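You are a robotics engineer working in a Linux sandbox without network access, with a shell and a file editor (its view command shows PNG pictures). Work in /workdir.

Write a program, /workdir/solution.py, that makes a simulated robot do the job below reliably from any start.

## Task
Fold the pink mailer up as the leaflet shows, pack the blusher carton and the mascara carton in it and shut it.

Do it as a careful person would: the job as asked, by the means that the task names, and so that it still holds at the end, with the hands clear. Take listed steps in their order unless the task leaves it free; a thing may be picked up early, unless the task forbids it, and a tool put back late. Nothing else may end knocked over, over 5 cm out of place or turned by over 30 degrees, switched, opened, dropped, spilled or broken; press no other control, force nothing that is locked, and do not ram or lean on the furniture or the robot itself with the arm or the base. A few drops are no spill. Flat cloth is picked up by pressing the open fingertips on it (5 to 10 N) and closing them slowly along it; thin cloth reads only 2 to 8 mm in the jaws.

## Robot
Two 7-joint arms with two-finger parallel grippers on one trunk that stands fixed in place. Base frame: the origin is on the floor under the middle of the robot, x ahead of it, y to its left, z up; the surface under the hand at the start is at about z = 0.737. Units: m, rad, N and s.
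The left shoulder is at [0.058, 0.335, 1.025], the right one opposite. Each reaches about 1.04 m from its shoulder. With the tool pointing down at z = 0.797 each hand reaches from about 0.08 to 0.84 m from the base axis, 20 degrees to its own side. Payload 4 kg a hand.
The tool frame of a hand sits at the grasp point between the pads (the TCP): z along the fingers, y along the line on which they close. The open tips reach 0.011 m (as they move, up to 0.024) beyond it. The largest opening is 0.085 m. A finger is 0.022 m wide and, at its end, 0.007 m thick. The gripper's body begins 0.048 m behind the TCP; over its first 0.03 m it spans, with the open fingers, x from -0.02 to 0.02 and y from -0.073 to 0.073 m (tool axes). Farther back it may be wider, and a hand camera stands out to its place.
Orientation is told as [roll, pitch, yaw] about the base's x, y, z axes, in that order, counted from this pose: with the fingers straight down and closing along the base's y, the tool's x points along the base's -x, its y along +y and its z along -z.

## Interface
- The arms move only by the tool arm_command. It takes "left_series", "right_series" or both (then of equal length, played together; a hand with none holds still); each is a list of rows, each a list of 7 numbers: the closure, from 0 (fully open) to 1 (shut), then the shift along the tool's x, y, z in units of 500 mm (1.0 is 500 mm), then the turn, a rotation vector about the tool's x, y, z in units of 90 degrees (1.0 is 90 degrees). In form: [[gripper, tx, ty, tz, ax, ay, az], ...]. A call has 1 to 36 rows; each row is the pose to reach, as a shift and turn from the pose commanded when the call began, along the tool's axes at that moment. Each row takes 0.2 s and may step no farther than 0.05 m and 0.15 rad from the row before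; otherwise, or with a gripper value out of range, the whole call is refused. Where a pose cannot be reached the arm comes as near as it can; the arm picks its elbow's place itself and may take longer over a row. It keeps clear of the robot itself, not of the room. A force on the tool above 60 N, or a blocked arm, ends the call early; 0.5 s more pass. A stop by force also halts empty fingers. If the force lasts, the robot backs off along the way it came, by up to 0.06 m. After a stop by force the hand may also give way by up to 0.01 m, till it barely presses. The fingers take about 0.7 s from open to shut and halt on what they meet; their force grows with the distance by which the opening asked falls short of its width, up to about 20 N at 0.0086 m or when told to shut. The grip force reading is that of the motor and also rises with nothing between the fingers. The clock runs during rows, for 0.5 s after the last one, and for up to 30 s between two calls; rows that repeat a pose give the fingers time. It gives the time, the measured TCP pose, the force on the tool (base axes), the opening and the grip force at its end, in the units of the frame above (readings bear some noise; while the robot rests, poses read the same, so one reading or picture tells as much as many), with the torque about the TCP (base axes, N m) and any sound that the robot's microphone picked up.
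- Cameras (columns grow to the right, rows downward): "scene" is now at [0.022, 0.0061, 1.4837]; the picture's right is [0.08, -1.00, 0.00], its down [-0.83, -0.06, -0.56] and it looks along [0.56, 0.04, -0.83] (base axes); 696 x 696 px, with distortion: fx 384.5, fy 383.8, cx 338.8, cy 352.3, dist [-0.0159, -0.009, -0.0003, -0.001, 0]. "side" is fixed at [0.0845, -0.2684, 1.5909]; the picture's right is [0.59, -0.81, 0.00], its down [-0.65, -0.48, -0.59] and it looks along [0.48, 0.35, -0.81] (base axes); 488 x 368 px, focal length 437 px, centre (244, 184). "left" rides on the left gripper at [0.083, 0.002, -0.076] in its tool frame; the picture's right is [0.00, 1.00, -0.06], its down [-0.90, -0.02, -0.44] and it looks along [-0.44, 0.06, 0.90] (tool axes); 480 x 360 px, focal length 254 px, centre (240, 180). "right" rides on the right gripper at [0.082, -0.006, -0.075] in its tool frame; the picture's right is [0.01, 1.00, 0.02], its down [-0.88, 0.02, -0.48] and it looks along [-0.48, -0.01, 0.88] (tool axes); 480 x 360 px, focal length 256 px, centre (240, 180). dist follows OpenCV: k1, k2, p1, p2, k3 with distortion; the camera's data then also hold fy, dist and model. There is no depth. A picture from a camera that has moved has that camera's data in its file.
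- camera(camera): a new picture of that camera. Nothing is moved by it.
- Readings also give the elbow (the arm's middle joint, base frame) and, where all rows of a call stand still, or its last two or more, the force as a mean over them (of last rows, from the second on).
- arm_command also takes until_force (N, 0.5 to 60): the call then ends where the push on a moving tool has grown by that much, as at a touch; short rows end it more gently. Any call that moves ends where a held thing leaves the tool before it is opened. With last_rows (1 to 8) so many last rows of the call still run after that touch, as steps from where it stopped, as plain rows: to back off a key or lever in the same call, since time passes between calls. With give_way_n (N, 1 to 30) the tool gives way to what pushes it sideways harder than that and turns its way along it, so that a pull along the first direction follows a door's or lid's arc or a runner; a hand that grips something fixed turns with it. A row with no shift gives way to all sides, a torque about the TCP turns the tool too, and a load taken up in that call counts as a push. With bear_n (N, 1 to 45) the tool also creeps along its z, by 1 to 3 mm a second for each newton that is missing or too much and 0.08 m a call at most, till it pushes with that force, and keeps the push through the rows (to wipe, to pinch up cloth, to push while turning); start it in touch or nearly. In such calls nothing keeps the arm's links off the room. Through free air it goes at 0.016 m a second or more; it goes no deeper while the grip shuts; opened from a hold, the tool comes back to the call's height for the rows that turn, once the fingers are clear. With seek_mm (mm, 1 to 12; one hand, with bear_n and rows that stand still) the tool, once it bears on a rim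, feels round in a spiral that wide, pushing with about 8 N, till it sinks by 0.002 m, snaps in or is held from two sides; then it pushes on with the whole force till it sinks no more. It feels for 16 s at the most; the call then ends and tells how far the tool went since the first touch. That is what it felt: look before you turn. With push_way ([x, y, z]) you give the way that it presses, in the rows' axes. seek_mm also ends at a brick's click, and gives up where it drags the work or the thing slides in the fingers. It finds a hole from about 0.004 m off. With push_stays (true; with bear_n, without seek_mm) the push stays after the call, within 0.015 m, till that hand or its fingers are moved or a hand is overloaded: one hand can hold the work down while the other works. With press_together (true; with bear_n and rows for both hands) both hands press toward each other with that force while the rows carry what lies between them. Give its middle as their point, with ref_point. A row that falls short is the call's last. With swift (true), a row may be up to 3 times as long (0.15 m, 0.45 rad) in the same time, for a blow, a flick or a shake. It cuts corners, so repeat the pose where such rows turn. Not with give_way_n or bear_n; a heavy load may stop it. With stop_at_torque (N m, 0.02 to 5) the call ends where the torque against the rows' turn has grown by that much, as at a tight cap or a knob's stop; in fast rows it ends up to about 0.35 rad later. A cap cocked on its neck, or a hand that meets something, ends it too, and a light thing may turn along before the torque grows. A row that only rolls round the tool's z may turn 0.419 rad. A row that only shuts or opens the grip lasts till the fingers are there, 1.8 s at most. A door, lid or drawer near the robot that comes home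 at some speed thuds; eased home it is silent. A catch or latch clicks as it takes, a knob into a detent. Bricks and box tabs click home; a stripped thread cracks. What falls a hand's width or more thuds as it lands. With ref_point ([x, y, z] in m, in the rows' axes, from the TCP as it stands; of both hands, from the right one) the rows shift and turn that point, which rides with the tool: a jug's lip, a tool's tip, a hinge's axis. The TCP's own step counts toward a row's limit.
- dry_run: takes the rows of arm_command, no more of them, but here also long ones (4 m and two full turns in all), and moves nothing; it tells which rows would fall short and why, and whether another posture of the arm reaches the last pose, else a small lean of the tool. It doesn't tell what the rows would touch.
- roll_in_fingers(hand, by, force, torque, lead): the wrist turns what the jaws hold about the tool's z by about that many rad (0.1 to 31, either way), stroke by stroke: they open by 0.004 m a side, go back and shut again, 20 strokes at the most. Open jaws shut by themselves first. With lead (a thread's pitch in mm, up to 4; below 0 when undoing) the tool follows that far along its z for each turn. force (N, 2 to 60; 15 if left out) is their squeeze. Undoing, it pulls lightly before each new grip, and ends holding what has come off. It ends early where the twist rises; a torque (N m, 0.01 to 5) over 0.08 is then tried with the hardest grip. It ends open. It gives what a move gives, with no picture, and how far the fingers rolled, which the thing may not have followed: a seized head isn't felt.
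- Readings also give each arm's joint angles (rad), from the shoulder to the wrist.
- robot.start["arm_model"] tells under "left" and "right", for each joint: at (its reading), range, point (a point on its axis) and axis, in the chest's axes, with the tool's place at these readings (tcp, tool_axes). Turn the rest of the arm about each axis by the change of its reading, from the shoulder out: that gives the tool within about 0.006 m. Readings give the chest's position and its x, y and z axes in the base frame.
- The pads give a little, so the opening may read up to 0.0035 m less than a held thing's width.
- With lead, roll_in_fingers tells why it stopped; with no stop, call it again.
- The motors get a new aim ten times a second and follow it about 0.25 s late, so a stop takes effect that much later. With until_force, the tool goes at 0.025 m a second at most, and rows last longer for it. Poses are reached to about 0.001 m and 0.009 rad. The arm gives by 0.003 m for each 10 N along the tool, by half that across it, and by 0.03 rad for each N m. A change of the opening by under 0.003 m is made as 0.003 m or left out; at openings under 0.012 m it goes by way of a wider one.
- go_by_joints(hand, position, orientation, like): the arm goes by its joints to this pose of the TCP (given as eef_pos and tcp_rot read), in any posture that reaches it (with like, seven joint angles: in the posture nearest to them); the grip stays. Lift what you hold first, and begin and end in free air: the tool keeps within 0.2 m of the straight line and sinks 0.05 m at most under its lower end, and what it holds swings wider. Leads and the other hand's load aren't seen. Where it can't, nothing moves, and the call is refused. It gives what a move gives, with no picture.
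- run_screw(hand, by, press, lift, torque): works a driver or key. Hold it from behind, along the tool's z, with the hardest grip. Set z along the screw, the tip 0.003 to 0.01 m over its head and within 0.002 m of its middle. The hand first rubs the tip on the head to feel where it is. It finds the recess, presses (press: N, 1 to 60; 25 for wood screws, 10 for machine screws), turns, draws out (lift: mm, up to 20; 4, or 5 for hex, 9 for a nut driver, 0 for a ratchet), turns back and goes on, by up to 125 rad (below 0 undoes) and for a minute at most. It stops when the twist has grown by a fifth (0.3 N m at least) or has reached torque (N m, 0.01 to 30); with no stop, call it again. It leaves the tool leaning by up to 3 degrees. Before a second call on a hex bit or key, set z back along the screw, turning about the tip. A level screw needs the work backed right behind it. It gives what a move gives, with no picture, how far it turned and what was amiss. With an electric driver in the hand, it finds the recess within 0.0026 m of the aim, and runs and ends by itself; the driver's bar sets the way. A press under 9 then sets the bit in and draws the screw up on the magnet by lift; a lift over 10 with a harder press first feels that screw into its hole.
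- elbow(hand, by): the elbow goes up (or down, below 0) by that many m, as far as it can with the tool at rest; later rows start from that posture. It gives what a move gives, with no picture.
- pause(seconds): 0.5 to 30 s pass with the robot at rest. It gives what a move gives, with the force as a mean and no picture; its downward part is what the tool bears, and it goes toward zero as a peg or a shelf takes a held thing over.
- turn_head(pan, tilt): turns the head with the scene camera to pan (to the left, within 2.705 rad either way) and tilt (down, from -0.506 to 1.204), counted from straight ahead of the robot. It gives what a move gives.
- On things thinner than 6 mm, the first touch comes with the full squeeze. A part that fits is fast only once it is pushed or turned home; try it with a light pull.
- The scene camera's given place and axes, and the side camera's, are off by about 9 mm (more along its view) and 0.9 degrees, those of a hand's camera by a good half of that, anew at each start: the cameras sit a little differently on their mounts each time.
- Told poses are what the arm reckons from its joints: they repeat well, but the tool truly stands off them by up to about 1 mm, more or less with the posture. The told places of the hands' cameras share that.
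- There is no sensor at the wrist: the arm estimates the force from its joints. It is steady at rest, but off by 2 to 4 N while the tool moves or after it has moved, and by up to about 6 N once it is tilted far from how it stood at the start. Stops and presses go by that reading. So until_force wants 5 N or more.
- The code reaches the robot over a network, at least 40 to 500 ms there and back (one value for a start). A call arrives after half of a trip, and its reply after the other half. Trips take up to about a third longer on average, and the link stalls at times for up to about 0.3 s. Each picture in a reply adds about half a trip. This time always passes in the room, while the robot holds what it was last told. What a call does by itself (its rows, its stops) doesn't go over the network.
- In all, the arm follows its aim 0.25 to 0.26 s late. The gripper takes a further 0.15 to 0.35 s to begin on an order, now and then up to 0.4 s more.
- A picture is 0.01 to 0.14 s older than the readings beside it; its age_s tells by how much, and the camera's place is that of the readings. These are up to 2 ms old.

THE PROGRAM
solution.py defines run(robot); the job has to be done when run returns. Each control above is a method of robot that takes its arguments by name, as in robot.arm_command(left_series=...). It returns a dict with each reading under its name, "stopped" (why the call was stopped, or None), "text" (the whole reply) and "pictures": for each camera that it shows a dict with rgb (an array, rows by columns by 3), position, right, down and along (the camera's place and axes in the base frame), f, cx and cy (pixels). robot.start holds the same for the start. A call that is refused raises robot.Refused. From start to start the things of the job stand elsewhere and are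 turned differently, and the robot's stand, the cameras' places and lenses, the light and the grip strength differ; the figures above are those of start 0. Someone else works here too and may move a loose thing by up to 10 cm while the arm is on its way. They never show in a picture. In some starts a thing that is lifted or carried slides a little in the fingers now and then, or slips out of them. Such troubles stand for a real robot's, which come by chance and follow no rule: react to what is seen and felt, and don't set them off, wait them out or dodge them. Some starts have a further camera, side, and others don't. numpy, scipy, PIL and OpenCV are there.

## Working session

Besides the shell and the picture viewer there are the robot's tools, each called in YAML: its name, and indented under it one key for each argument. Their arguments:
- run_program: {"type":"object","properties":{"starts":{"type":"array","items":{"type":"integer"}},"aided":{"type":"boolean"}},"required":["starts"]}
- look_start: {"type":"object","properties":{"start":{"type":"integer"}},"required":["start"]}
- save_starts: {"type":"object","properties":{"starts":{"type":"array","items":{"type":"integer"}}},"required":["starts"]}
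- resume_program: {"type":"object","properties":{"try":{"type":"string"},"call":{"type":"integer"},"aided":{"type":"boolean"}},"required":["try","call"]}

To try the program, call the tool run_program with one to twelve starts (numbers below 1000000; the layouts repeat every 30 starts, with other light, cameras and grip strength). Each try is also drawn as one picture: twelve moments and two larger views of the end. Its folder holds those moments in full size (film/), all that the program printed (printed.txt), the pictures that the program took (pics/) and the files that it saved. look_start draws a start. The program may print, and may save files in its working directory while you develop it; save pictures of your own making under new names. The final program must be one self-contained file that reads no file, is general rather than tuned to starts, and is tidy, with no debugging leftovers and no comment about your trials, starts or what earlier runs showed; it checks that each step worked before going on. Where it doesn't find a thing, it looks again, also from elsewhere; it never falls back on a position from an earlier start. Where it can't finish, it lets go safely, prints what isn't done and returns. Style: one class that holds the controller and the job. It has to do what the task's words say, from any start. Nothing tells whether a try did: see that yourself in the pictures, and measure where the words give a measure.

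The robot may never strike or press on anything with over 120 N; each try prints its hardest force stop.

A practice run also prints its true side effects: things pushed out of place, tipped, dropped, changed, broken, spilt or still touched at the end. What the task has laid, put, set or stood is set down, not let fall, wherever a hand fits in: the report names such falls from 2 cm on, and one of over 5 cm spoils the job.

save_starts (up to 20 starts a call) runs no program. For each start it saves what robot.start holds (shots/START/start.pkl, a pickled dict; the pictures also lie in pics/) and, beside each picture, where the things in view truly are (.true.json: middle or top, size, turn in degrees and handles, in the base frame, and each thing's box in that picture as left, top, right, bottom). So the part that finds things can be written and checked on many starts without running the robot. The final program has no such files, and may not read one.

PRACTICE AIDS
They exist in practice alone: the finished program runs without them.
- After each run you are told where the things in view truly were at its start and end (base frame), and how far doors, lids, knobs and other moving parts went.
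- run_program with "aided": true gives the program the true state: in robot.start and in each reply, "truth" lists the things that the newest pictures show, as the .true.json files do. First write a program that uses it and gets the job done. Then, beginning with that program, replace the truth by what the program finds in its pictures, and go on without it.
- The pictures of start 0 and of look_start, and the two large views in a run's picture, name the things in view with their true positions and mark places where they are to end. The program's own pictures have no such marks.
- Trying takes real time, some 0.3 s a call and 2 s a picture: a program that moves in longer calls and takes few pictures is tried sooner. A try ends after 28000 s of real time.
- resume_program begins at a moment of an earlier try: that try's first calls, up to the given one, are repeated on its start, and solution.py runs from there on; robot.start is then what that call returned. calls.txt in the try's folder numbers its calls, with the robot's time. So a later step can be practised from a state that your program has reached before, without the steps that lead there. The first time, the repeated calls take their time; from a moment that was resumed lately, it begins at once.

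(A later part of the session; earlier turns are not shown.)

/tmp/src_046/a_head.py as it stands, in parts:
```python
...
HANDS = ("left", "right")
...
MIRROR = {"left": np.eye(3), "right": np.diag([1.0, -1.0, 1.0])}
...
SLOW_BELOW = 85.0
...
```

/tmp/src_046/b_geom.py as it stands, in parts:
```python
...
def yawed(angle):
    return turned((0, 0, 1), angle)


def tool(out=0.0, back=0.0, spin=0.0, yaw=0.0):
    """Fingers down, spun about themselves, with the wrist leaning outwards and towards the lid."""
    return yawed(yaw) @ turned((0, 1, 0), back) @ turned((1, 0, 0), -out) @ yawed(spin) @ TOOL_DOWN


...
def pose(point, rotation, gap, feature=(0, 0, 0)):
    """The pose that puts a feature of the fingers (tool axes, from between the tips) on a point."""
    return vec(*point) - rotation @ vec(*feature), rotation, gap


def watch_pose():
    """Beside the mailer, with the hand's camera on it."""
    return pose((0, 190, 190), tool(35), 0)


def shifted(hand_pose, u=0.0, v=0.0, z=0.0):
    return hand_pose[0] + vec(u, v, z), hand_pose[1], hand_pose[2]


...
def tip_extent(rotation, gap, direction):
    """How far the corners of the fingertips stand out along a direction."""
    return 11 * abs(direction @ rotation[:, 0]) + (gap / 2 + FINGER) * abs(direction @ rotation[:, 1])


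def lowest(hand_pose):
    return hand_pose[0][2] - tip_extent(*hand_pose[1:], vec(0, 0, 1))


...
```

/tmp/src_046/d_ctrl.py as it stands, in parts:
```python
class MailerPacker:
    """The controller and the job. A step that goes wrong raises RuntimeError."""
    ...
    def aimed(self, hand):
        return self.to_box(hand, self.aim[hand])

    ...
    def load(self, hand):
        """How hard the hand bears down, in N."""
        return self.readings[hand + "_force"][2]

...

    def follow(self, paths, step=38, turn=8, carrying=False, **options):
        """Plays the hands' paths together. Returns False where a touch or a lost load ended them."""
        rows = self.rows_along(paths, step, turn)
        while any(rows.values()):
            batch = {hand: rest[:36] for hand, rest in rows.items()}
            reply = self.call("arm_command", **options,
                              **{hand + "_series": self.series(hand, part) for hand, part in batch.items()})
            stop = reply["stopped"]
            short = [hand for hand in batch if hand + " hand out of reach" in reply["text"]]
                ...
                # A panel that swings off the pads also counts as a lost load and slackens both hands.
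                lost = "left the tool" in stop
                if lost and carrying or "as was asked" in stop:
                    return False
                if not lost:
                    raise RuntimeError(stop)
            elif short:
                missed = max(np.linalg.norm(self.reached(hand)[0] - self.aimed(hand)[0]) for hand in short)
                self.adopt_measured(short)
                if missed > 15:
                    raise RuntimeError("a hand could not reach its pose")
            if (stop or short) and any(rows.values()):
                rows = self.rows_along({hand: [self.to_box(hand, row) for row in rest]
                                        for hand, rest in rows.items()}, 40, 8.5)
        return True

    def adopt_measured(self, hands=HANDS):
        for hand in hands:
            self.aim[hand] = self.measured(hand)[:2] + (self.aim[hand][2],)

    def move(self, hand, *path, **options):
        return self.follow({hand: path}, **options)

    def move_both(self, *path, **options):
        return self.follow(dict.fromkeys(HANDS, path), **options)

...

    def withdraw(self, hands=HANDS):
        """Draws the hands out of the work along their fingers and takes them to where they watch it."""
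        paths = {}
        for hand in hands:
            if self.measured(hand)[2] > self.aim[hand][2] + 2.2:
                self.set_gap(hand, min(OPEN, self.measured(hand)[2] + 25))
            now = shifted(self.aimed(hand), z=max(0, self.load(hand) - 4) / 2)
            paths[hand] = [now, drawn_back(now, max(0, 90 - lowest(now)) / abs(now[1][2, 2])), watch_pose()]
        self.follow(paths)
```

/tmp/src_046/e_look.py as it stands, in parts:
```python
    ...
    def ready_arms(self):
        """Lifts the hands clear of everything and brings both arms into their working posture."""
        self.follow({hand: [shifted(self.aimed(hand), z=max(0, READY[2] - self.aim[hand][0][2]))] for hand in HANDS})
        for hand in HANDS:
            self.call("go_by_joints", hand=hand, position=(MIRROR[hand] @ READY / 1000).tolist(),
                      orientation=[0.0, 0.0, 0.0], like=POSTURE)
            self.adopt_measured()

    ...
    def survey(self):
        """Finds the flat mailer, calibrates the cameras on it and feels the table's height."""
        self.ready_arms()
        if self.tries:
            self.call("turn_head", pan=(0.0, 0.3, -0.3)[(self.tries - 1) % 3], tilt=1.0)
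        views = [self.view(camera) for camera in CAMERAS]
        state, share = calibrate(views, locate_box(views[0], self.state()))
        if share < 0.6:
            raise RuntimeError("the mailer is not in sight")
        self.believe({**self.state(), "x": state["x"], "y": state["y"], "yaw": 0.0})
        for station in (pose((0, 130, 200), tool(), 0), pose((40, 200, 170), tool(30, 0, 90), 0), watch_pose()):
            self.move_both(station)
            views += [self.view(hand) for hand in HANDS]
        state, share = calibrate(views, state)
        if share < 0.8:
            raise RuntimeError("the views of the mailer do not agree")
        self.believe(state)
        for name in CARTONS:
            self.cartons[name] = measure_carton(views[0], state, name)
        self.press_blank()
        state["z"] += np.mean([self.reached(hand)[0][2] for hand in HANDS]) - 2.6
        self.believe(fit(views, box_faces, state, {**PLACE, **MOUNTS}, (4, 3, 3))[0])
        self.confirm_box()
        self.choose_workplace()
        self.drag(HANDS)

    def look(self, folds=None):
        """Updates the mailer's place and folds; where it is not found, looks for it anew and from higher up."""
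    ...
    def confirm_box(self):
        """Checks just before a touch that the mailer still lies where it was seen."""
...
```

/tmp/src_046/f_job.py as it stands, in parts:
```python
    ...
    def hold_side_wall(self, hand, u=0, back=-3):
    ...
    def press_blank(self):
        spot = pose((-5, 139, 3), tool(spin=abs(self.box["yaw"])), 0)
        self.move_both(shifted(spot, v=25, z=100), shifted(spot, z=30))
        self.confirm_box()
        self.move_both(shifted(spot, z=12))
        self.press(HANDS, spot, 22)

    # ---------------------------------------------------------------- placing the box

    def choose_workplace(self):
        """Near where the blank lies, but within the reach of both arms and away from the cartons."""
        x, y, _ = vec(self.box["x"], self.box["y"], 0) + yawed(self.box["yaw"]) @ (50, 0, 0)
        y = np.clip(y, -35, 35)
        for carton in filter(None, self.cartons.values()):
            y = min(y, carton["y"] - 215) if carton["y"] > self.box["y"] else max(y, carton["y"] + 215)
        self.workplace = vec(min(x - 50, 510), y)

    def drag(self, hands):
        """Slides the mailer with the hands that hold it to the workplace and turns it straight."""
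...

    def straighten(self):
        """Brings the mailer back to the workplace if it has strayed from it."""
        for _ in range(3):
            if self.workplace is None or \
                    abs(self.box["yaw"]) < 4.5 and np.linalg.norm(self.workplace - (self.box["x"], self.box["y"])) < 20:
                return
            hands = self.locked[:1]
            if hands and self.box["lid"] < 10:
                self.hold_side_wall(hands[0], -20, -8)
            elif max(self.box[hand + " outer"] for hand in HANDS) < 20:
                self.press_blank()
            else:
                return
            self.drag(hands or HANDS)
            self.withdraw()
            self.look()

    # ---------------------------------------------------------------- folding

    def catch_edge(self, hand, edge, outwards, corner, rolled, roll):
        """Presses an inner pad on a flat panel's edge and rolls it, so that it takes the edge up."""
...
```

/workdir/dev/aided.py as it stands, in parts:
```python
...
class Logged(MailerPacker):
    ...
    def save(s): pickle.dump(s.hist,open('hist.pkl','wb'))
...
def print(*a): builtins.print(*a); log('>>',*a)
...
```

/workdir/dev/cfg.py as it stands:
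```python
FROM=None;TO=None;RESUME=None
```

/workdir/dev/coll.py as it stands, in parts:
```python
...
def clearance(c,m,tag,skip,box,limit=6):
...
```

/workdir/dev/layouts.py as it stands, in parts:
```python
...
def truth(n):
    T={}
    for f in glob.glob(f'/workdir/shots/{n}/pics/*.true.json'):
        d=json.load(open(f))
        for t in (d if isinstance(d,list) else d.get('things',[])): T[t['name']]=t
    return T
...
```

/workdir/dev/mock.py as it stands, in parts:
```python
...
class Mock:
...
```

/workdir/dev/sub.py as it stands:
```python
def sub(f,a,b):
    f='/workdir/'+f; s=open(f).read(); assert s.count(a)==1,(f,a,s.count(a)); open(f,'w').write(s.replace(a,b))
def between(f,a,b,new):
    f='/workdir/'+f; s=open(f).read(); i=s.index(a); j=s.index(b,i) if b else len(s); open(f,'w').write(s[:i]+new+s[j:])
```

```bash
cd /workdir && python - <<'EOF'
import sys; sys.path.insert(0,'dev')
from sub import *
f='src/f_job.py'
sub(f,"""    # ---------------------------------------------------------------- placing the box
""","""    def cage_blank(self):
        \"\"\"Stands the fingertips in the corners between ears and side walls, for a blank that friction won't move.\"\"\"
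        rotation = tool(spin=abs(self.box["yaw"]))
        u, v = (edge + tip_extent(rotation, 0, axis) for edge, axis in zip((55.5, 133.5), np.eye(3)))
        behind = None if self.box["back"] > 20 else "right" if self.box["yaw"] > 0 else "left"
        spots = {hand: pose((u if hand == behind else -u, v, -0.5), rotation, 0) for hand in HANDS}
        self.follow({hand: [shifted(spot, v=25, z=100), shifted(spot, z=30)] for hand, spot in spots.items()})
        self.confirm_box()
        self.follow({hand: [spot] for hand, spot in spots.items()}, step=5)

    # ---------------------------------------------------------------- placing the box
""")
between(f,"    def straighten(self):","    # ---------------------------------------------------------------- folding",'''    def straighten(self):
        """Brings the mailer back to the workplace if it has strayed from it."""
        for attempt in range(3):
            if self.workplace is None or \\
                    abs(self.box["yaw"]) < 4.5 and np.linalg.norm(self.workplace - (self.box["x"], self.box["y"])) < 20:
                return
            hands = self.locked[:1]
            if hands and self.box["lid"] < 10:
                self.hold_side_wall(hands[0], -20, -8)
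            elif attempt and self.box["front"] < 20:
                self.cage_blank()
            elif attempt < 2 and max(self.box[hand + " outer"] for hand in HANDS) < 20:
                self.press_blank()
            else:
                return
            self.drag(hands or HANDS)
            self.withdraw()
            self.look()

''')
EOF
cat > /tmp/t_cage.py <<'EOF'
exec(open('/workdir/dev/coll.py').read())
from layouts import truth
for N in range(20):
    t=truth(N)['pink mailer']; m=Mock(0); c=MailerPacker(m); x,y,yaw=t['centre'][0]*1000,t['centre'][1]*1000,t['yaw']+90
    c.box.update(x=x,y=y,yaw=yaw,z=745); c.ready_arms(); c.withdraw(); c.choose_workplace()
    m.tag='cage'; c.cage_blank(); m.tag='drag'; c.drag(HANDS); m.tag='out'; c.withdraw()
    c.box.update({"back": 87, "lid": -28, "left back ear": -26, "right back ear": -26}); c.workplace[0]=max(c.workplace[0]+30,410)
    m.tag='cage2'; c.cage_blank(); cl=clearance(c,m,'cage2',[],c.box) if N==0 else ''; m.tag='drag2'; c.drag(HANDS)
    print(N,round(x),round(y),yaw,' '.join(f"{t}/{h[0]}:{e*1000:.0f}j{at}" for (t,h),(e,at) in m.err.items()),cl,end=' | ')
EOF
python /tmp/t_cage.py
```

```text
0 434 -45 15.0  maxu=19 maxv=243 | 1 374 126 14.0   | 2 543 98 -31.0 /l:21j67  | 3 385 -130 17.0   | 4 515 35 0.0   | 5 404 111 -12.0   | 6 369 -38 -11.0   | 7 413 0 5.0   | 8 331 -46 3.0   | 9 461 49 6.0   | 10 396 54 -11.0   | 11 321 32 -3.0   | 12 462 17 20.0   | 13 393 -61 -18.0   | 14 435 -13 19.0   | 15 478 52 25.0   | 16 380 98 31.0 cage/l:8j4  | 17 433 64 3.0   | 18 404 -59 -2.0   | 19 492 48 -15.0   | 
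```

```bash
cd /workdir && python - <<'EOF'
import sys; sys.path.insert(0,'dev')
from sub import *
f='src/d_ctrl.py'
sub(f,"def follow(self, paths, step=38, turn=8, carrying=False, **options):","def follow(self, paths, step=38, turn=8, slack=15, carrying=False, **options):")
sub(f,"if missed > 15:","if missed > slack:")
sub(f,"        self.follow(paths)\n","        self.follow(paths, slack=70)\n")
EOF
cat > dev/x_cage.py <<'EOF'

def _press(s): MailerPacker.press_blank(s); s.nodrag=True
def _drag(s,hands):
    if not s.__dict__.pop('nodrag',0): MailerPacker.drag(s,hands)
Logged.press_blank=_press; Logged.drag=_drag
EOF
echo "FROM=None;TO=3;RESUME=None" > dev/cfg.py; sh mk.sh dev/aided.py dev/cfg.py dev/x_cage.py; python dev/smoke.py 2 | tail -8
```

```text
1323 solution.py
#66 t114 back wall B=87 LID=-28 lBE=-26 rBE=-26 |off [0 -0 -0] moved [0 -0 -0] q0.99 cf 0.99/1
#76 t126 front wall  |off [0 -0 -0] moved [0 0 -0] q0.99 cf 0.99/1
#87 t141 front wall  |off [0 -0 -0] moved [-0 0 0] q0.99 cf 0.98/1
#106 t194 front wall F=86 lFE=-20 rFE=-20 |off [0 0 -0] moved [-0 -0 -0] q0.99 cf 0.99/1
>> The mailer is folded, packed and shut.
 mascara[211 281 9]y76t0 blusher[164 -305 9]y-108t0 clicks 0
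The mailer is folded, packed and shut.
robot time 194
```

run_program:
  starts: [65,2,16,8]
  aided: true

```text
start 65: the program ran to its end; ended at 193 s after 95 calls; force stops 0; side effects: none; picture: runs/047_start65/film.png
truly, at the start (base frame, m): pink mailer middle [0.404, 0.111, 0.737], turned -102.0 degrees; blusher carton middle [0.53, -0.31, 0.744], turned -110.0 degrees; pink mailer inside top [0.408, 0.11, 0.738], turned -102.0 degrees; mascara carton middle [0.551, 0.268, 0.744], turned -149.0 degrees; pink mailer right inner wall middle [0.364, -0.074, 0.737], turned to -0.0 degrees (shut 90.0, open 0.0); pink mailer left wall top middle [0.436, 0.262, 0.737], turned to -0.0 degrees (shut 90.0, open 0.0); pink mailer left inner wall middle [0.443, 0.296, 0.737], turned to -0.0 degrees (shut 90.0, open 0.0); pink mailer right wall top middle [0.371, -0.04, 0.737], turned to -0.0 degrees (shut 90.0, open 0.0); pink mailer left outer wall middle [0.429, 0.228, 0.737], turned to -0.0 degrees (shut 90.0, open 0.0); pink mailer right back ear middle [0.461, -0.011, 0.737], turned to 0.0 degrees (shut 90.0, open 0.0); pink mailer left back ear middle [0.506, 0.199, 0.737], turned to 0.0 degrees (shut 90.0, open 0.0); pink mailer right outer wall middle [0.379, -0.006, 0.737], turned to -0.0 degrees (shut 90.0, open 0.0); pink mailer right lid wing middle [0.544, -0.021, 0.737], turned to 0.0 degrees (shut 90.0, open 0.0); pink mailer left front ear middle [0.346, 0.233, 0.737], turned to -0.0 degrees (shut 90.0, open 0.0); pink mailer left lid wing middle [0.585, 0.175, 0.737], turned to 0.0 degrees (shut 90.0, open 0.0); pink mailer right front ear middle [0.302, 0.023, 0.737], turned to -0.0 degrees (shut 90.0, open 0.0)
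truly, at the end (base frame, m): pink mailer middle [0.433, 0.032, 0.737], turned -89.0 degrees; blusher carton middle [0.53, -0.31, 0.744], turned -110.0 degrees; pink mailer inside top [0.437, 0.032, 0.738], turned -89.0 degrees; mascara carton middle [0.531, 0.221, 0.744], turned -137.0 degrees; pink mailer left lid wing middle [0.519, 0.134, 0.839], turned to 0.4 degrees (shut 90.0, open 0.0); pink mailer right lid wing middle [0.524, -0.066, 0.839], turned to 0.0 degrees (shut 90.0, open 0.0); pink mailer right inner wall middle [0.438, -0.157, 0.737], turned to -0.0 degrees (shut 90.0, open 0.0); pink mailer left inner wall middle [0.429, 0.221, 0.737], turned to -0.0 degrees (shut 90.0, open 0.0); pink mailer right front ear middle [0.374, -0.074, 0.767], turned to -28.5 degrees (shut 90.0, open 0.0); pink mailer right wall top middle [0.437, -0.123, 0.737], turned to 0.3 degrees (shut 90.0, open 0.0); pink mailer left front ear middle [0.369, 0.135, 0.767], turned to -28.5 degrees (shut 90.0, open 0.0); pink mailer left wall top middle [0.429, 0.187, 0.737], turned to 0.3 degrees (shut 90.0, open 0.0); pink mailer right back ear middle [0.501, -0.071, 0.765], turned to -28.9 degrees (shut 90.0, open 0.0); pink mailer left back ear middle [0.496, 0.138, 0.765], turned to -28.9 degrees (shut 90.0, open 0.0); pink mailer right outer wall middle [0.436, -0.088, 0.737], turned to -0.0 degrees (shut 90.0, open 0.0); pink mailer left outer wall middle [0.43, 0.152, 0.737], turned to 0.0 degrees (shut 90.0, open 0.0)
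truly, parts that move: pink mailer right inner wall turns from 90 (shut) to 0 (open) degrees: -0 at the start, -0 to -0 on the way, -0 at the end; pink mailer left wall top turns from 90 (shut) to 0 (open) degrees: -0 at the start, -0 to 0.3 on the way, 0.3 at the end; pink mailer left inner wall turns from 90 (shut) to 0 (open) degrees: -0 at the start, -0 to -0 on the way, -0 at the end; pink mailer right wall top turns from 90 (shut) to 0 (open) degrees: -0 at the start, -0 to 0.3 on the way, 0.3 at the end; pink mailer left outer wall turns from 90 (shut) to 0 (open) degrees: -0 at the start, -0 to -0 on the way, 0 at the end; pink mailer right back ear turns from 90 (shut) to 0 (open) degrees: 0 at the start, -52.8 to 0 on the way, -28.9 at the end; pink mailer left back ear turns from 90 (shut) to 0 (open) degrees: 0 at the start, -52.8 to 0 on the way, -28.9 at the end; pink mailer right outer wall turns from 90 (shut) to 0 (open) degrees: -0 at the start, -0 to -0 on the way, -0 at the end
The mailer is folded, packed and shut.

start 2: the program ran to its end; ended at 217 s after 99 calls; force stops 0; side effects: none; picture: runs/047_start2/film.png
truly, at the start (base frame, m): pink mailer middle [0.543, 0.098, 0.737], turned -121.0 degrees; blusher carton middle [0.704, -0.27, 0.744], turned -108.0 degrees; pink mailer inside top [0.546, 0.096, 0.738], turned -121.0 degrees; mascara carton middle [0.751, 0.316, 0.744], turned 76.0 degrees; pink mailer left front ear middle [0.528, 0.232, 0.737], turned to -0.0 degrees (shut 90.0, open 0.0); pink mailer front wall middle [0.472, 0.14, 0.737], turned to 0.0 degrees (shut 90.0, open 0.0); soap dispenser middle [0.559, -0.408, 0.818], turned 14.0 degrees; pink mailer left outer wall middle [0.604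, 0.201, 0.737], turned to -0.0 degrees (shut 90.0, open 0.0); pink mailer left wall top middle [0.622, 0.231, 0.737], turned to -0.0 degrees (shut 90.0, open 0.0); pink mailer left inner wall middle [0.639, 0.26, 0.737], turned to -0.0 degrees (shut 90.0, open 0.0); pink mailer right front ear middle [0.418, 0.047, 0.737], turned to -0.0 degrees (shut 90.0, open 0.0); pink mailer left back ear middle [0.668, 0.149, 0.737], turned to 0.0 degrees (shut 90.0, open 0.0); pink mailer back wall middle [0.614, 0.055, 0.737], turned to -0.0 degrees (shut 90.0, open 0.0); pink mailer right outer wall middle [0.481, -0.005, 0.737], turned to -0.0 degrees (shut 90.0, open 0.0)
truly, at the end (base frame, m): pink mailer middle [0.543, 0.037, 0.737], turned -88.0 degrees; blusher carton middle [0.704, -0.27, 0.744], turned -108.0 degrees; pink mailer inside top [0.547, 0.037, 0.738], turned -88.0 degrees; mascara carton middle [0.751, 0.316, 0.744], turned 76.0 degrees; pink mailer left lid wing middle [0.63, 0.14, 0.839], turned to 0.4 degrees (shut 90.0, open 0.0); pink mailer right lid wing middle [0.636, -0.06, 0.839], turned to 0.0 degrees (shut 90.0, open 0.0); pink mailer left inner wall middle [0.537, 0.226, 0.737], turned to -0.0 degrees (shut 90.0, open 0.0); pink mailer right inner wall middle [0.548, -0.151, 0.737], turned to -0.0 degrees (shut 90.0, open 0.0); pink mailer right front ear middle [0.486, -0.071, 0.767], turned to -18.6 degrees (shut 90.0, open 0.0); pink mailer left front ear middle [0.48, 0.142, 0.767], turned to -18.6 degrees (shut 90.0, open 0.0); pink mailer left back ear middle [0.603, 0.145, 0.765], turned to -18.7 degrees (shut 90.0, open 0.0); pink mailer left wall top middle [0.538, 0.192, 0.737], turned to 0.3 degrees (shut 90.0, open 0.0);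 pink mailer right wall top middle [0.547, -0.117, 0.737], turned to 0.3 degrees (shut 90.0, open 0.0); pink mailer right back ear middle [0.609, -0.067, 0.765], turned to -18.7 degrees (shut 90.0, open 0.0); pink mailer left outer wall middle [0.539, 0.157, 0.737], turned to 0.0 degrees (shut 90.0, open 0.0); pink mailer right outer wall middle [0.546, -0.083, 0.737], turned to 0.0 degrees (shut 90.0, open 0.0)
truly, parts that move: pink mailer left front ear turns from 90 (shut) to 0 (open) degrees: -0 at the start, -37.3 to -0 on the way, -18.6 at the end; pink mailer front wall turns from 90 (shut) to 0 (open) degrees: 0 at the start, 0 to 149.2 on the way, 89.1 at the end; pink mailer left outer wall turns from 90 (shut) to 0 (open) degrees: -0 at the start, -0 to -0 on the way, 0 at the end; pink mailer left wall top turns from 90 (shut) to 0 (open) degrees: -0 at the start, -0 to 0.3 on the way, 0.3 at the end; pink mailer left inner wall turns from 90 (shut) to 0 (open) degrees: -0 at the start, -0 to -0 on the way, -0 at the end; pink mailer right front ear turns from 90 (shut) to 0 (open) degrees: -0 at the start, -37.3 to -0 on the way, -18.6 at the end; pink mailer left back ear turns from 90 (shut) to 0 (open) degrees: 0 at the start, -36.2 to 0 on the way, -18.7 at the end; pink mailer back wall turns from 90 (shut) to 0 (open) degrees: -0 at the start, -0 to 148.9 on the way, 81.3 at the end
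The mailer is folded, packed and shut.

start 16: the program ran to its end; ended at 156 s after 109 calls; force stops 0; side effects: none; picture: runs/047_start16/film.png
truly, at the start (base frame, m): pink mailer middle [0.38, 0.098, 0.735], turned -59.0 degrees; blusher carton middle [0.58, -0.208, 0.743], turned -86.0 degrees; pink mailer inside top [0.383, 0.1, 0.737], turned -59.0 degrees; mascara carton middle [0.554, 0.386, 0.743], turned -63.0 degrees; pink mailer right inner wall middle [0.478, -0.064, 0.735], turned to -0.0 degrees (shut 90.0, open 0.0); pink mailer right wall top middle [0.46, -0.035, 0.735], turned to -0.0 degrees (shut 90.0, open 0.0); pink mailer right outer wall middle [0.442, -0.005, 0.735], turned to -0.0 degrees (shut 90.0, open 0.0); pink mailer right back ear middle [0.505, 0.048, 0.735], turned to 0.0 degrees (shut 90.0, open 0.0); pink mailer right front ear middle [0.366, -0.037, 0.735], turned to -0.0 degrees (shut 90.0, open 0.0); pink mailer left lid wing middle [0.469, 0.268, 0.735], turned to 0.0 degrees (shut 90.0, open 0.0); pink mailer right lid wing middle [0.572, 0.097, 0.735], turned to 0.0 degrees (shut 90.0, open 0.0); pink mailer tuck flap middle [0.587, 0.223, 0.735], turned to -0.0 degrees (shut 90.0, open 0.0); pink mailer lid middle [0.521, 0.183, 0.735], turned to -0.0 degrees (shut 90.0, open 0.0); pink mailer left back ear middle [0.394, 0.232, 0.735], turned to 0.0 degrees (shut 90.0, open 0.0); pink mailer back wall middle [0.451, 0.141, 0.735], turned to -0.0 degrees (shut 90.0, open 0.0); pink mailer front wall middle [0.309, 0.055, 0.735], turned to 0.0 degrees (shut 90.0, open 0.0)
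truly, at the end (base frame, m): pink mailer middle [0.379, 0.098, 0.735], turned -59.0 degrees; blusher carton middle [0.58, -0.208, 0.743], turned -86.0 degrees; pink mailer inside top [0.383, 0.1, 0.737], turned -59.0 degrees; mascara carton middle [0.554, 0.386, 0.743], turned -63.0 degrees; pink mailer right inner wall middle [0.477, -0.064, 0.736], turned to -0.0 degrees (shut 90.0, open 0.0); pink mailer left inner wall middle [0.282, 0.259, 0.736], turned to -0.0 degrees (shut 90.0, open 0.0); pink mailer right wall top middle [0.459, -0.035, 0.735], turned to 0.3 degrees (shut 90.0, open 0.0); pink mailer left wall top middle [0.299, 0.23, 0.735], turned to 0.4 degrees (shut 90.0, open 0.0); pink mailer right outer wall middle [0.441, -0.005, 0.735], turned to -0.0 degrees (shut 90.0, open 0.0); pink mailer left outer wall middle [0.317, 0.2, 0.735], turned to 0.0 degrees (shut 90.0, open 0.0); pink mailer right front ear middle [0.365, -0.037, 0.735], turned to 0.0 degrees (shut 90.0, open 0.0); pink mailer right back ear middle [0.505, 0.048, 0.735], turned to 0.0 degrees (shut 90.0, open 0.0); pink mailer left back ear middle [0.394, 0.232, 0.735], turned to 0.0 degrees (shut 90.0, open 0.0); pink mailer left front ear middle [0.254, 0.148, 0.735], turned to 0.0 degrees (shut 90.0, open 0.0); pink mailer right lid wing middle [0.572, 0.097, 0.735], turned to 0.0 degrees (shut 90.0, open 0.0); pink mailer left lid wing middle [0.468, 0.268, 0.735], turned to 0.0 degrees (shut 90.0, open 0.0)
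truly, parts that move: pink mailer right inner wall turns from 90 (shut) to 0 (open) degrees: -0 at the start, -0 to -0 on the way, -0 at the end; pink mailer right wall top turns from 90 (shut) to 0 (open) degrees: -0 at the start, -0 to 0.3 on the way, 0.3 at the end; pink mailer right outer wall turns from 90 (shut) to 0 (open) degrees: -0 at the start, -0 to -0 on the way, -0 at the end; pink mailer right back ear turns from 90 (shut) to 0 (open) degrees: 0 at the start, 0 to 0 on the way, 0 at the end; pink mailer right front ear turns from 90 (shut) to 0 (open) degrees: -0 at the start, -0 to -0 on the way, 0 at the end; pink mailer left lid wing turns from 90 (shut) to 0 (open) degrees: 0 at the start, 0 to 0 on the way, 0 at the end; pink mailer right lid wing turns from 90 (shut) to 0 (open) degrees: 0 at the start, 0 to 0 on the way, 0 at the end; pink mailer tuck flap turns from 90 (shut) to 0 (open) degrees: -0 at the start, -0 to -0 on the way, -0 at the end
Setback: a hand could not reach its pose.
Setback: a hand could not reach its pose.
Setback: a hand could not reach its pose.
Setback: a hand could not reach its pose.
Setback: a hand could not reach its pose.
Setback: a hand could not reach its pose.
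Stopped: a hand could not reach its pose. Not done: fold up the back wall, fold up the front wall.

start 8: the program ran to its end; ended at 162 s after 78 calls; force stops 0; side effects: none; picture: runs/047_start8/film.png
truly, at the start (base frame, m): pink mailer middle [0.331, -0.046, 0.737], turned -87.0 degrees; blusher carton middle [0.517, -0.373, 0.744], turned -76.0 degrees; pink mailer inside top [0.335, -0.046, 0.739], turned -87.0 degrees; mascara carton middle [0.483, 0.328, 0.745], turned 33.0 degrees; pink mailer right lid wing middle [0.5, -0.138, 0.737], turned to 0.0 degrees (shut 90.0, open 0.0); pink mailer right back ear middle [0.418, -0.15, 0.737], turned to 0.0 degrees (shut 90.0, open 0.0); pink mailer right inner wall middle [0.34, -0.235, 0.737], turned to -0.0 degrees (shut 90.0, open 0.0); pink mailer right wall top middle [0.339, -0.201, 0.737], turned to -0.0 degrees (shut 90.0, open 0.0); pink mailer right outer wall middle [0.337, -0.166, 0.737], turned to -0.0 degrees (shut 90.0, open 0.0); pink mailer left back ear middle [0.407, 0.065, 0.737], turned to 0.0 degrees (shut 90.0, open 0.0); pink mailer left lid wing middle [0.49, 0.062, 0.737], turned to 0.0 degrees (shut 90.0, open 0.0); pink mailer lid middle [0.495, -0.038, 0.737], turned to -0.0 degrees (shut 90.0, open 0.0); pink mailer back wall middle [0.414, -0.042, 0.737], turned to -0.0 degrees (shut 90.0, open 0.0); pink mailer left wall top middle [0.324, 0.108, 0.737], turned to -0.0 degrees (shut 90.0, open 0.0); pink mailer left inner wall middle [0.322, 0.142, 0.737], turned to -0.0 degrees (shut 90.0, open 0.0); pink mailer left outer wall middle [0.325, 0.074, 0.737], turned to -0.0 degrees (shut 90.0, open 0.0)
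truly, at the end (base frame, m): pink mailer middle [0.411, -0.036, 0.737], turned -92.0 degrees; blusher carton middle [0.517, -0.373, 0.744], turned -76.0 degrees; pink mailer inside top [0.415, -0.036, 0.739], turned -92.0 degrees; mascara carton middle [0.483, 0.328, 0.745], turned 33.0 degrees; pink mailer right lid wing middle [0.498, -0.139, 0.839], turned to 0.3 degrees (shut 90.0, open 0.0); pink mailer left lid wing middle [0.504, 0.061, 0.839], turned to -0.0 degrees (shut 90.0, open 0.0); pink mailer left inner wall middle [0.416, 0.152, 0.737], turned to -0.0 degrees (shut 90.0, open 0.0); pink mailer right inner wall middle [0.405, -0.225, 0.737], turned to -0.0 degrees (shut 90.0, open 0.0); pink mailer left front ear middle [0.355, 0.072, 0.767], turned to -19.2 degrees (shut 90.0, open 0.0); pink mailer right front ear middle [0.348, -0.141, 0.767], turned to -19.2 degrees (shut 90.0, open 0.0); pink mailer left wall top middle [0.415, 0.118, 0.737], turned to 0.4 degrees (shut 90.0, open 0.0); pink mailer right wall top middle [0.406, -0.191, 0.737], turned to 0.3 degrees (shut 90.0, open 0.0); pink mailer right back ear middle [0.475, -0.143, 0.765], turned to -30.9 degrees (shut 90.0, open 0.0); pink mailer left back ear middle [0.481, 0.066, 0.765], turned to -30.9 degrees (shut 90.0, open 0.0); pink mailer right outer wall middle [0.407, -0.156, 0.737], turned to 0.0 degrees (shut 90.0, open 0.0); pink mailer left outer wall middle [0.414, 0.084, 0.737], turned to 0.0 degrees (shut 90.0, open 0.0)
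truly, parts that move: pink mailer right lid wing turns from 90 (shut) to 0 (open) degrees: 0 at the start, -3.2 to 3 on the way, 0.3 at the end; pink mailer right back ear turns from 90 (shut) to 0 (open) degrees: 0 at the start, -55.9 to 0 on the way, -30.9 at the end; pink mailer right inner wall turns from 90 (shut) to 0 (open) degrees: -0 at the start, -0 to -0 on the way, -0 at the end; pink mailer right wall top turns from 90 (shut) to 0 (open) degrees: -0 at the start, -0 to 0.3 on the way, 0.3 at the end; pink mailer right outer wall turns from 90 (shut) to 0 (open) degrees: -0 at the start, -0 to 0.3 on the way, 0 at the end; pink mailer left back ear turns from 90 (shut) to 0 (open) degrees: 0 at the start, -55.9 to 0 on the way, -30.9 at the end; pink mailer left lid wing turns from 90 (shut) to 0 (open) degrees: 0 at the start, 0 to 0 on the way, -0 at the end; pink mailer lid turns from 90 (shut) to 0 (open) degrees: -0 at the start, -63.7 to 5.9 on the way, -31 at the end
The mailer is folded, packed and shut.
```

```bash
cd /workdir && for r in runs/047_*; do echo $r; cut -c1-150 $r/log.txt | grep -v '^>> The\|^ masc'; done
```

```text
runs/047_start16
survey [380 98 733 31] -> [373 35]  |off [-0 0 -0] dz0.5 q 0.98 0.97 0.98 0.94 0.99 0.98 0.99 [30 22]
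   ! 22 ['left hand out of reach, approached as far as the arm can: row 8 (row 8: joint 4 at its end (1 is at the should']
   ! 23 ['left hand out of reach, approached as far as the arm can: row 1 (row 1: joint 4 at its end (1 is at the should']
   ! 24 ['left hand out of reach, approached as far as the arm can: row 1 (row 1: joint 4 at its end (1 is at the should']
   ! 25 ['left hand out of reach, approached as far as the arm can: row 1 (row 1: joint 4 at its end (1 is at the should']
   ! 26 ['left hand out of reach, approached as far as the arm can: row 1 (row 1: joint 4 at its end (1 is at the should']
   ! 27 ['left hand out of reach, approached as far as the arm can: row 2 (row 2: joint 4 at its end (1 is at the should']
#30 t54 mailer  |off [-0 -0 -0] moved [-0 1 0] q0.99 cf 0.99/0 0.99/0
   ! 36 ['left hand out of reach, approached as far as the arm can: row 8 (row 8: joint 4 at its end (1 is at the should']
   ! 37 ['left hand out of reach, approached as far as the arm can: row 1 (row 1: joint 4 at its end (1 is at the should']
   ! 38 ['left hand out of reach, approached as far as the arm can: row 1 (row 1: joint 4 at its end (1 is at the should']
   ! 39 ['left hand out of reach, approached as far as the arm can: row 1 (row 1: joint 4 at its end (1 is at the should']
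   ! 40 ['left hand out of reach, approached as far as the arm can: row 1 (row 1: joint 4 at its end (1 is at the should']
#44 t74 back wall  |off [-0 -0 -0] moved [-0 -0 -0] q0.99 cf 0.99/0
   ! 45 ['left hand out of reach, approached as far as the arm can: row 1 (row 1: joint 4 at its end (1 is at the should']
#49 t78 back wall  |off [0 -0 -0] moved [-0 0 -0] q0.99 cf
>> Setback: a hand could not reach its pose.
   ! 55 ['left hand out of reach, approached as far as the arm can: row 9 (row 9: joint 4 at its end (1 is at the should']
   ! 56 ['left hand out of reach, approached as far as the arm can: row 1 (row 1: joint 4 at its end (1 is at the should']
#60 t95 back wall  |off [0 -0 -0] moved [-0 -0 -0] q0.99 cf 0.99/0
   ! 61 ['left hand out of reach, approached as far as the arm can: row 1 (row 1: joint 4 at its end (1 is at the should']
#65 t99 back wall  |off [0 0 -0] moved [0 -0 0] q0.99 cf
>> Setback: a hand could not reach its pose.
   ! 66 ['left hand out of reach, approached as far as the arm can: row 1 (row 1: joint 4 at its end (1 is at the should']
#70 t104 back wall  |off [0 -0 -0] moved [-0 0 -0] q0.99 cf
>> Setback: a hand could not reach its pose.
   ! 76 ['left hand out of reach, approached as far as the arm can: row 9 (row 9: joint 4 at its end (1 is at the should']
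   ! 77 ['left hand out of reach, approached as far as the arm can: row 1 (row 1: joint 4 at its end (1 is at the should']
#81 t121 back wall  |off [0 -0 -0] moved [-0 0 0] q0.99 cf 0.99/0
   ! 82 ['left hand out of reach, approached as far as the arm can: row 1 (row 1: joint 4 at its end (1 is at the should']
#86 t125 back wall  |off [0 -0 -0] moved [0 -0 -0] q0.99 cf
>> Setback: a hand could not reach its pose.
   ! 92 ['left hand out of reach, approached as far as the arm can: row 9 (row 9: joint 4 at its end (1 is at the should']
   ! 93 ['left hand out of reach, approached as far as the arm can: row 1 (row 1: joint 4 at its end (1 is at the should']
   ! 94 ['left hand out of reach, approached as far as the arm can: row 1 (row 1: joint 4 at its end (1 is at the should']
   ! 95 ['left hand out of reach, approached as far as the arm can: row 2 (row 2: joint 4 at its end (1 is at the should']
#98 t143 back wall  |off [-1 -0 -0] moved [0 0 -0] q0.99 cf 0.99/0
   ! 99 ['left hand out of reach, approached as far as the arm can: row 1 (row 1: joint 4 at its end (1 is at the should']
#103 t148 back wall  |off [-1 -0 -0] moved [-0 -0 0] q0.99 cf
>> Setback: a hand could not reach its pose.
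   ! 104 ['left hand out of reach, approached as far as the arm can: row 1 (row 1: joint 4 at its end (1 is at the should']
#108 t152 back wall  |off [-1 -0 -0] moved [0 -0 -0] q0.99 cf
>> Setback: a hand could not reach its pose.
>> Stopped: a hand could not reach its pose. Not done: fold up the back wall, fold up the front wall.
runs/047_start2
survey [542 98 735 -31] -> [510 35]  |off [1 -0 -0] dz-0.1 q 0.98 0.98 0.97 0.97 0.98 0.98 0.98 [22 22]
   ! 22 ['left hand out of reach, approached as far as the arm can: row 10 (row 10: joint 6, 7 at its end (1 is at the s']
#25 t47 mailer  |off [0 -0 -0] moved [0 -0 -0] q0.98 cf 0.98/0 0.98/0
   ! 31 ['left hand out of reach, approached as far as the arm can: row 10 (row 10: joint 6, 7 at its end (1 is at the s']
#34 t58 back wall  |off [0 -0 -0] moved [-0 -0 -0] q0.99 cf 0.98/0
#43 t74 back wall  |off [0 0 -0] moved [1 3 -1] q0.99 cf 0.98/0
#63 t136 back wall B=85 LID=-26 lBE=-19 rBE=-19 |off [0 0 0] moved [-0 1 0] q0.96 cf 0.99/0
#72 t148 front wall  |off [0 0 0] moved [-0 0 0] q0.97 cf 0.99/1
#81 t161 front wall  |off [-0 -0 -0] moved [-1 2 0] q0.94 cf 0.98/1
#99 t216 front wall F=89 B=81 lFE=-19 rFE=-19 |off [0 -1 0] moved [4 1 1] q0.94 cf 0.99/0
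runs/047_start65
survey [403 112 735 -12] -> [402 35]  |off [1 -1 0] dz0.5 q 0.99 0.99 0.98 0.98 0.99 0.99 0.99 [20 20]
#24 t31 mailer  |off [1 -1 0] moved [0 0 -0] q0.99 cf 0.99/0 0.99/0
#32 t41 back wall  |off [1 -1 0] moved [0 -0 0] q0.99 cf 0.99/0
#41 t55 back wall  |off [1 -1 -0] moved [-1 -3 -1] q0.99 cf 0.99/0
#60 t116 back wall B=88 LID=-29 lBE=-29 rBE=-29 |off [1 -1 0] moved [-1 0 0] q0.95 cf 0.98/0
#68 t126 front wall  |off [1 -1 0] moved [0 0 0] q0.95 cf 0.87/1
#77 t138 front wall  |off [1 -1 -0] moved [-2 -1 0] q0.95 B~83 cf 0.87/1
#95 t192 front wall F=92 B=84 lFE=-28 rFE=-28 |off [1 -1 -0] moved [2 -1 1] q0.92 F~86 lFE~-23 rFE~-23 cf 0.97/0
runs/047_start8
survey [330 -46 735 3] -> [330 -35]  |off [1 -0 0] dz0.9 q 0.97 0.97 0.98 0.97 0.99 0.97 0.99 [23 24]
#24 t27 mailer  |off [1 -0 0] moved [-0 0 -0] q0.99 cf 0.99/1 0.99/1
#43 t86 back wall B=88 LID=-29 lBE=-31 rBE=-31 |off [1 -1 0] moved [-1 -0 -0] q0.97 cf 0.99/0
#51 t95 front wall  |off [1 -1 1] moved [-0 0 -0] q0.97 cf 0.99/1
#60 t108 front wall  |off [1 -1 0] moved [-2 -1 -0] q0.94 B~82 cf 0.99/1
#78 t161 front wall F=89 B=83 lFE=-19 rFE=-19 |off [1 -0 -0] moved [2 1 -2] q0.95 cf 0.99/1
```

```bash
cd /workdir && python - <<'EOF'
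import sys; sys.path.insert(0,'dev')
from sub import *
f='src/d_ctrl.py'
sub(f,"turn=8, slack=15, carrying","turn=8, carrying")
sub(f,"""                self.adopt_measured(short)
                if missed > slack:""","""                aloft = min(lowest(self.aimed(hand)) for hand in short) > SLOW_BELOW
                self.adopt_measured(short)
                if missed > (70 if aloft else 15):""")
sub(f,"        self.follow(paths, slack=70)\n","        self.follow(paths)\n")
sub(f,"abs(now[1][2, 2])), watch_pose()]","abs(now[1][2, 2])), self.watch_pose(hand)]")
sub(f,"    def withdraw(self","""    def watch_pose(self, hand):
        \"\"\"Beside the mailer, within easy reach, with the hand's camera on it.\"\"\"
        unturn = MIRROR[hand] @ yawed(-self.box["yaw"]) @ MIRROR[hand]
        return pose(unturn @ (max(0, 370 - self.box["x"]), 190, 190), unturn @ tool(35), 0)

    def withdraw(self""")
between('src/b_geom.py',"def watch_pose","def shifted","")
sub('src/e_look.py',"""        for station in (pose((0, 130, 200), tool(), 0), pose((40, 200, 170), tool(30, 0, 90), 0), watch_pose()):
""","""        for station in (pose((0, 130, 200), tool(), 0), pose((40, 200, 170), tool(30, 0, 90), 0),
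                        self.watch_pose("left")):
""")
EOF
grep -n "watch_pose" src/*.py dev/*.py | cut -c1-120
cat > /tmp/t_cage.py <<'EOF'
exec(open('/workdir/dev/coll.py').read())
for x in (280,320,380,560):
  for y in (-135,0,135):
    for yaw in (-33,0,33):
        m=Mock(0); c=MailerPacker(m); c.box.update(x=x,y=y,yaw=0,z=745); c.ready_arms(); bad=''
        try:
            m.tag='survey'
            for station in (pose((0, 130, 200), tool(), 0), pose((40, 200, 170), tool(30, 0, 90), 0),c.watch_pose("left")): c.move_both(station)
            c.box['yaw']=yaw; c.choose_workplace(); c.press=lambda *a:c.move_both(a[1])
            m.tag='press'; c.press_blank(); m.tag='watch'; c.withdraw()
            m.tag='cage'; c.cage_blank(); m.tag='drag'; c.drag(HANDS); m.tag='out'; c.withdraw()
        except RuntimeError as e: bad='FAIL '+m.tag
        if m.err or bad: print(x,y,yaw,' '.join(f"{t}/{h[0]}:{e*1000:.0f}j{at}" for (t,h),(e,at) in m.err.items()),bad)
EOF
python /tmp/t_cage.py
```

```text
src/d_ctrl.py:139:    def watch_pose(self, hand):
src/d_ctrl.py:151:            paths[hand] = [now, drawn_back(now, max(0, 90 - lowest(now)) / abs(now[1][2, 2])), self.wa
src/e_look.py:39:                        self.watch_pose("left")):
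280 -135 -33 press/r:46j4 watch/r:46j4 cage/r:63j4 drag/r:62j4 out/r:15j4 
280 -135 0 press/r:4j4 watch/r:4j4 cage/r:46j4 drag/r:44j4 out/r:8j4 
280 0 -33 drag/r:14j47 out/r:121j137 
280 0 33 drag/l:14j47 out/l:121j137 
280 135 0 press/l:4j4 watch/l:4j4 
280 135 33 press/l:46j4 watch/l:46j4 cage/l:63j4 drag/l:62j4 out/l:15j4 
320 -135 -33 press/r:22j47 watch/r:169j137 cage/r:137j137 drag/r:42j4 
320 -135 0 cage/r:19j4 drag/r:17j4 
320 135 33 press/l:22j47 watch/l:169j137 cage/l:137j137 drag/l:43j4 
380 -135 -33 cage/r:10j4 drag/r:9j4 
380 135 33 cage/l:10j4 drag/l:9j4 
560 -135 -33 cage/l:17j4 
560 135 33 cage/r:17j4 
```

```bash
cd /workdir
echo "FROM=None;TO=None;RESUME=None" > dev/cfg.py; python - <<'EOF'
import json,glob
from PIL import Image
tiles=[]
for n in range(20):
    for f in sorted(glob.glob(f'/workdir/shots/{n}/pics/*.true.json')):
        d=json.load(open(f)); L=d if isinstance(d,list) else next(v for v in d.values() if isinstance(v,list))
        for t in L:
            if 'leaf' in t['name'] or 'instr' in t['name']:
                b=[v for k,v in t.items() if 'box' in k][0]; tiles.append(((b[2]-b[0])*(b[3]-b[1]),n,f,b))
print(len(tiles),{t['name'] for t in L if 'mailer' not in t['name']})
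tiles.sort(reverse=True); W=Image.new('RGB',(1200,600))
for i,(a,n,f,b) in enumerate(tiles[:6]):
    W.paste(Image.open(f.replace('.true.json','.png')).crop(b).resize((400,300),Image.LANCZOS),(i%3*400,i//3*300)); print(n,f[-22:],b)
import os; os.path.exists('v/a.png') and os.remove('v/a.png'); W.save('v/a.png')
EOF
ls v | head -30
```

```text
8 {'mascara carton', 'blusher carton'}
11 cs/000_right.true.json [133, 190, 480, 360]
5 cs/000_right.true.json [186, 181, 477, 360]
11 ics/000_side.true.json [272, 75, 487, 299]
5 ics/000_side.true.json [221, 18, 412, 212]
5 ics/000_left.true.json [0, 182, 182, 360]
5 cs/000_scene.true.json [258, 97, 440, 266]
a.png
all.png
b.png
cal_034_start13.pkl
cal_034_start16.pkl
cal_034_start2.pkl
cal_034_start8.pkl
leaf.png
```

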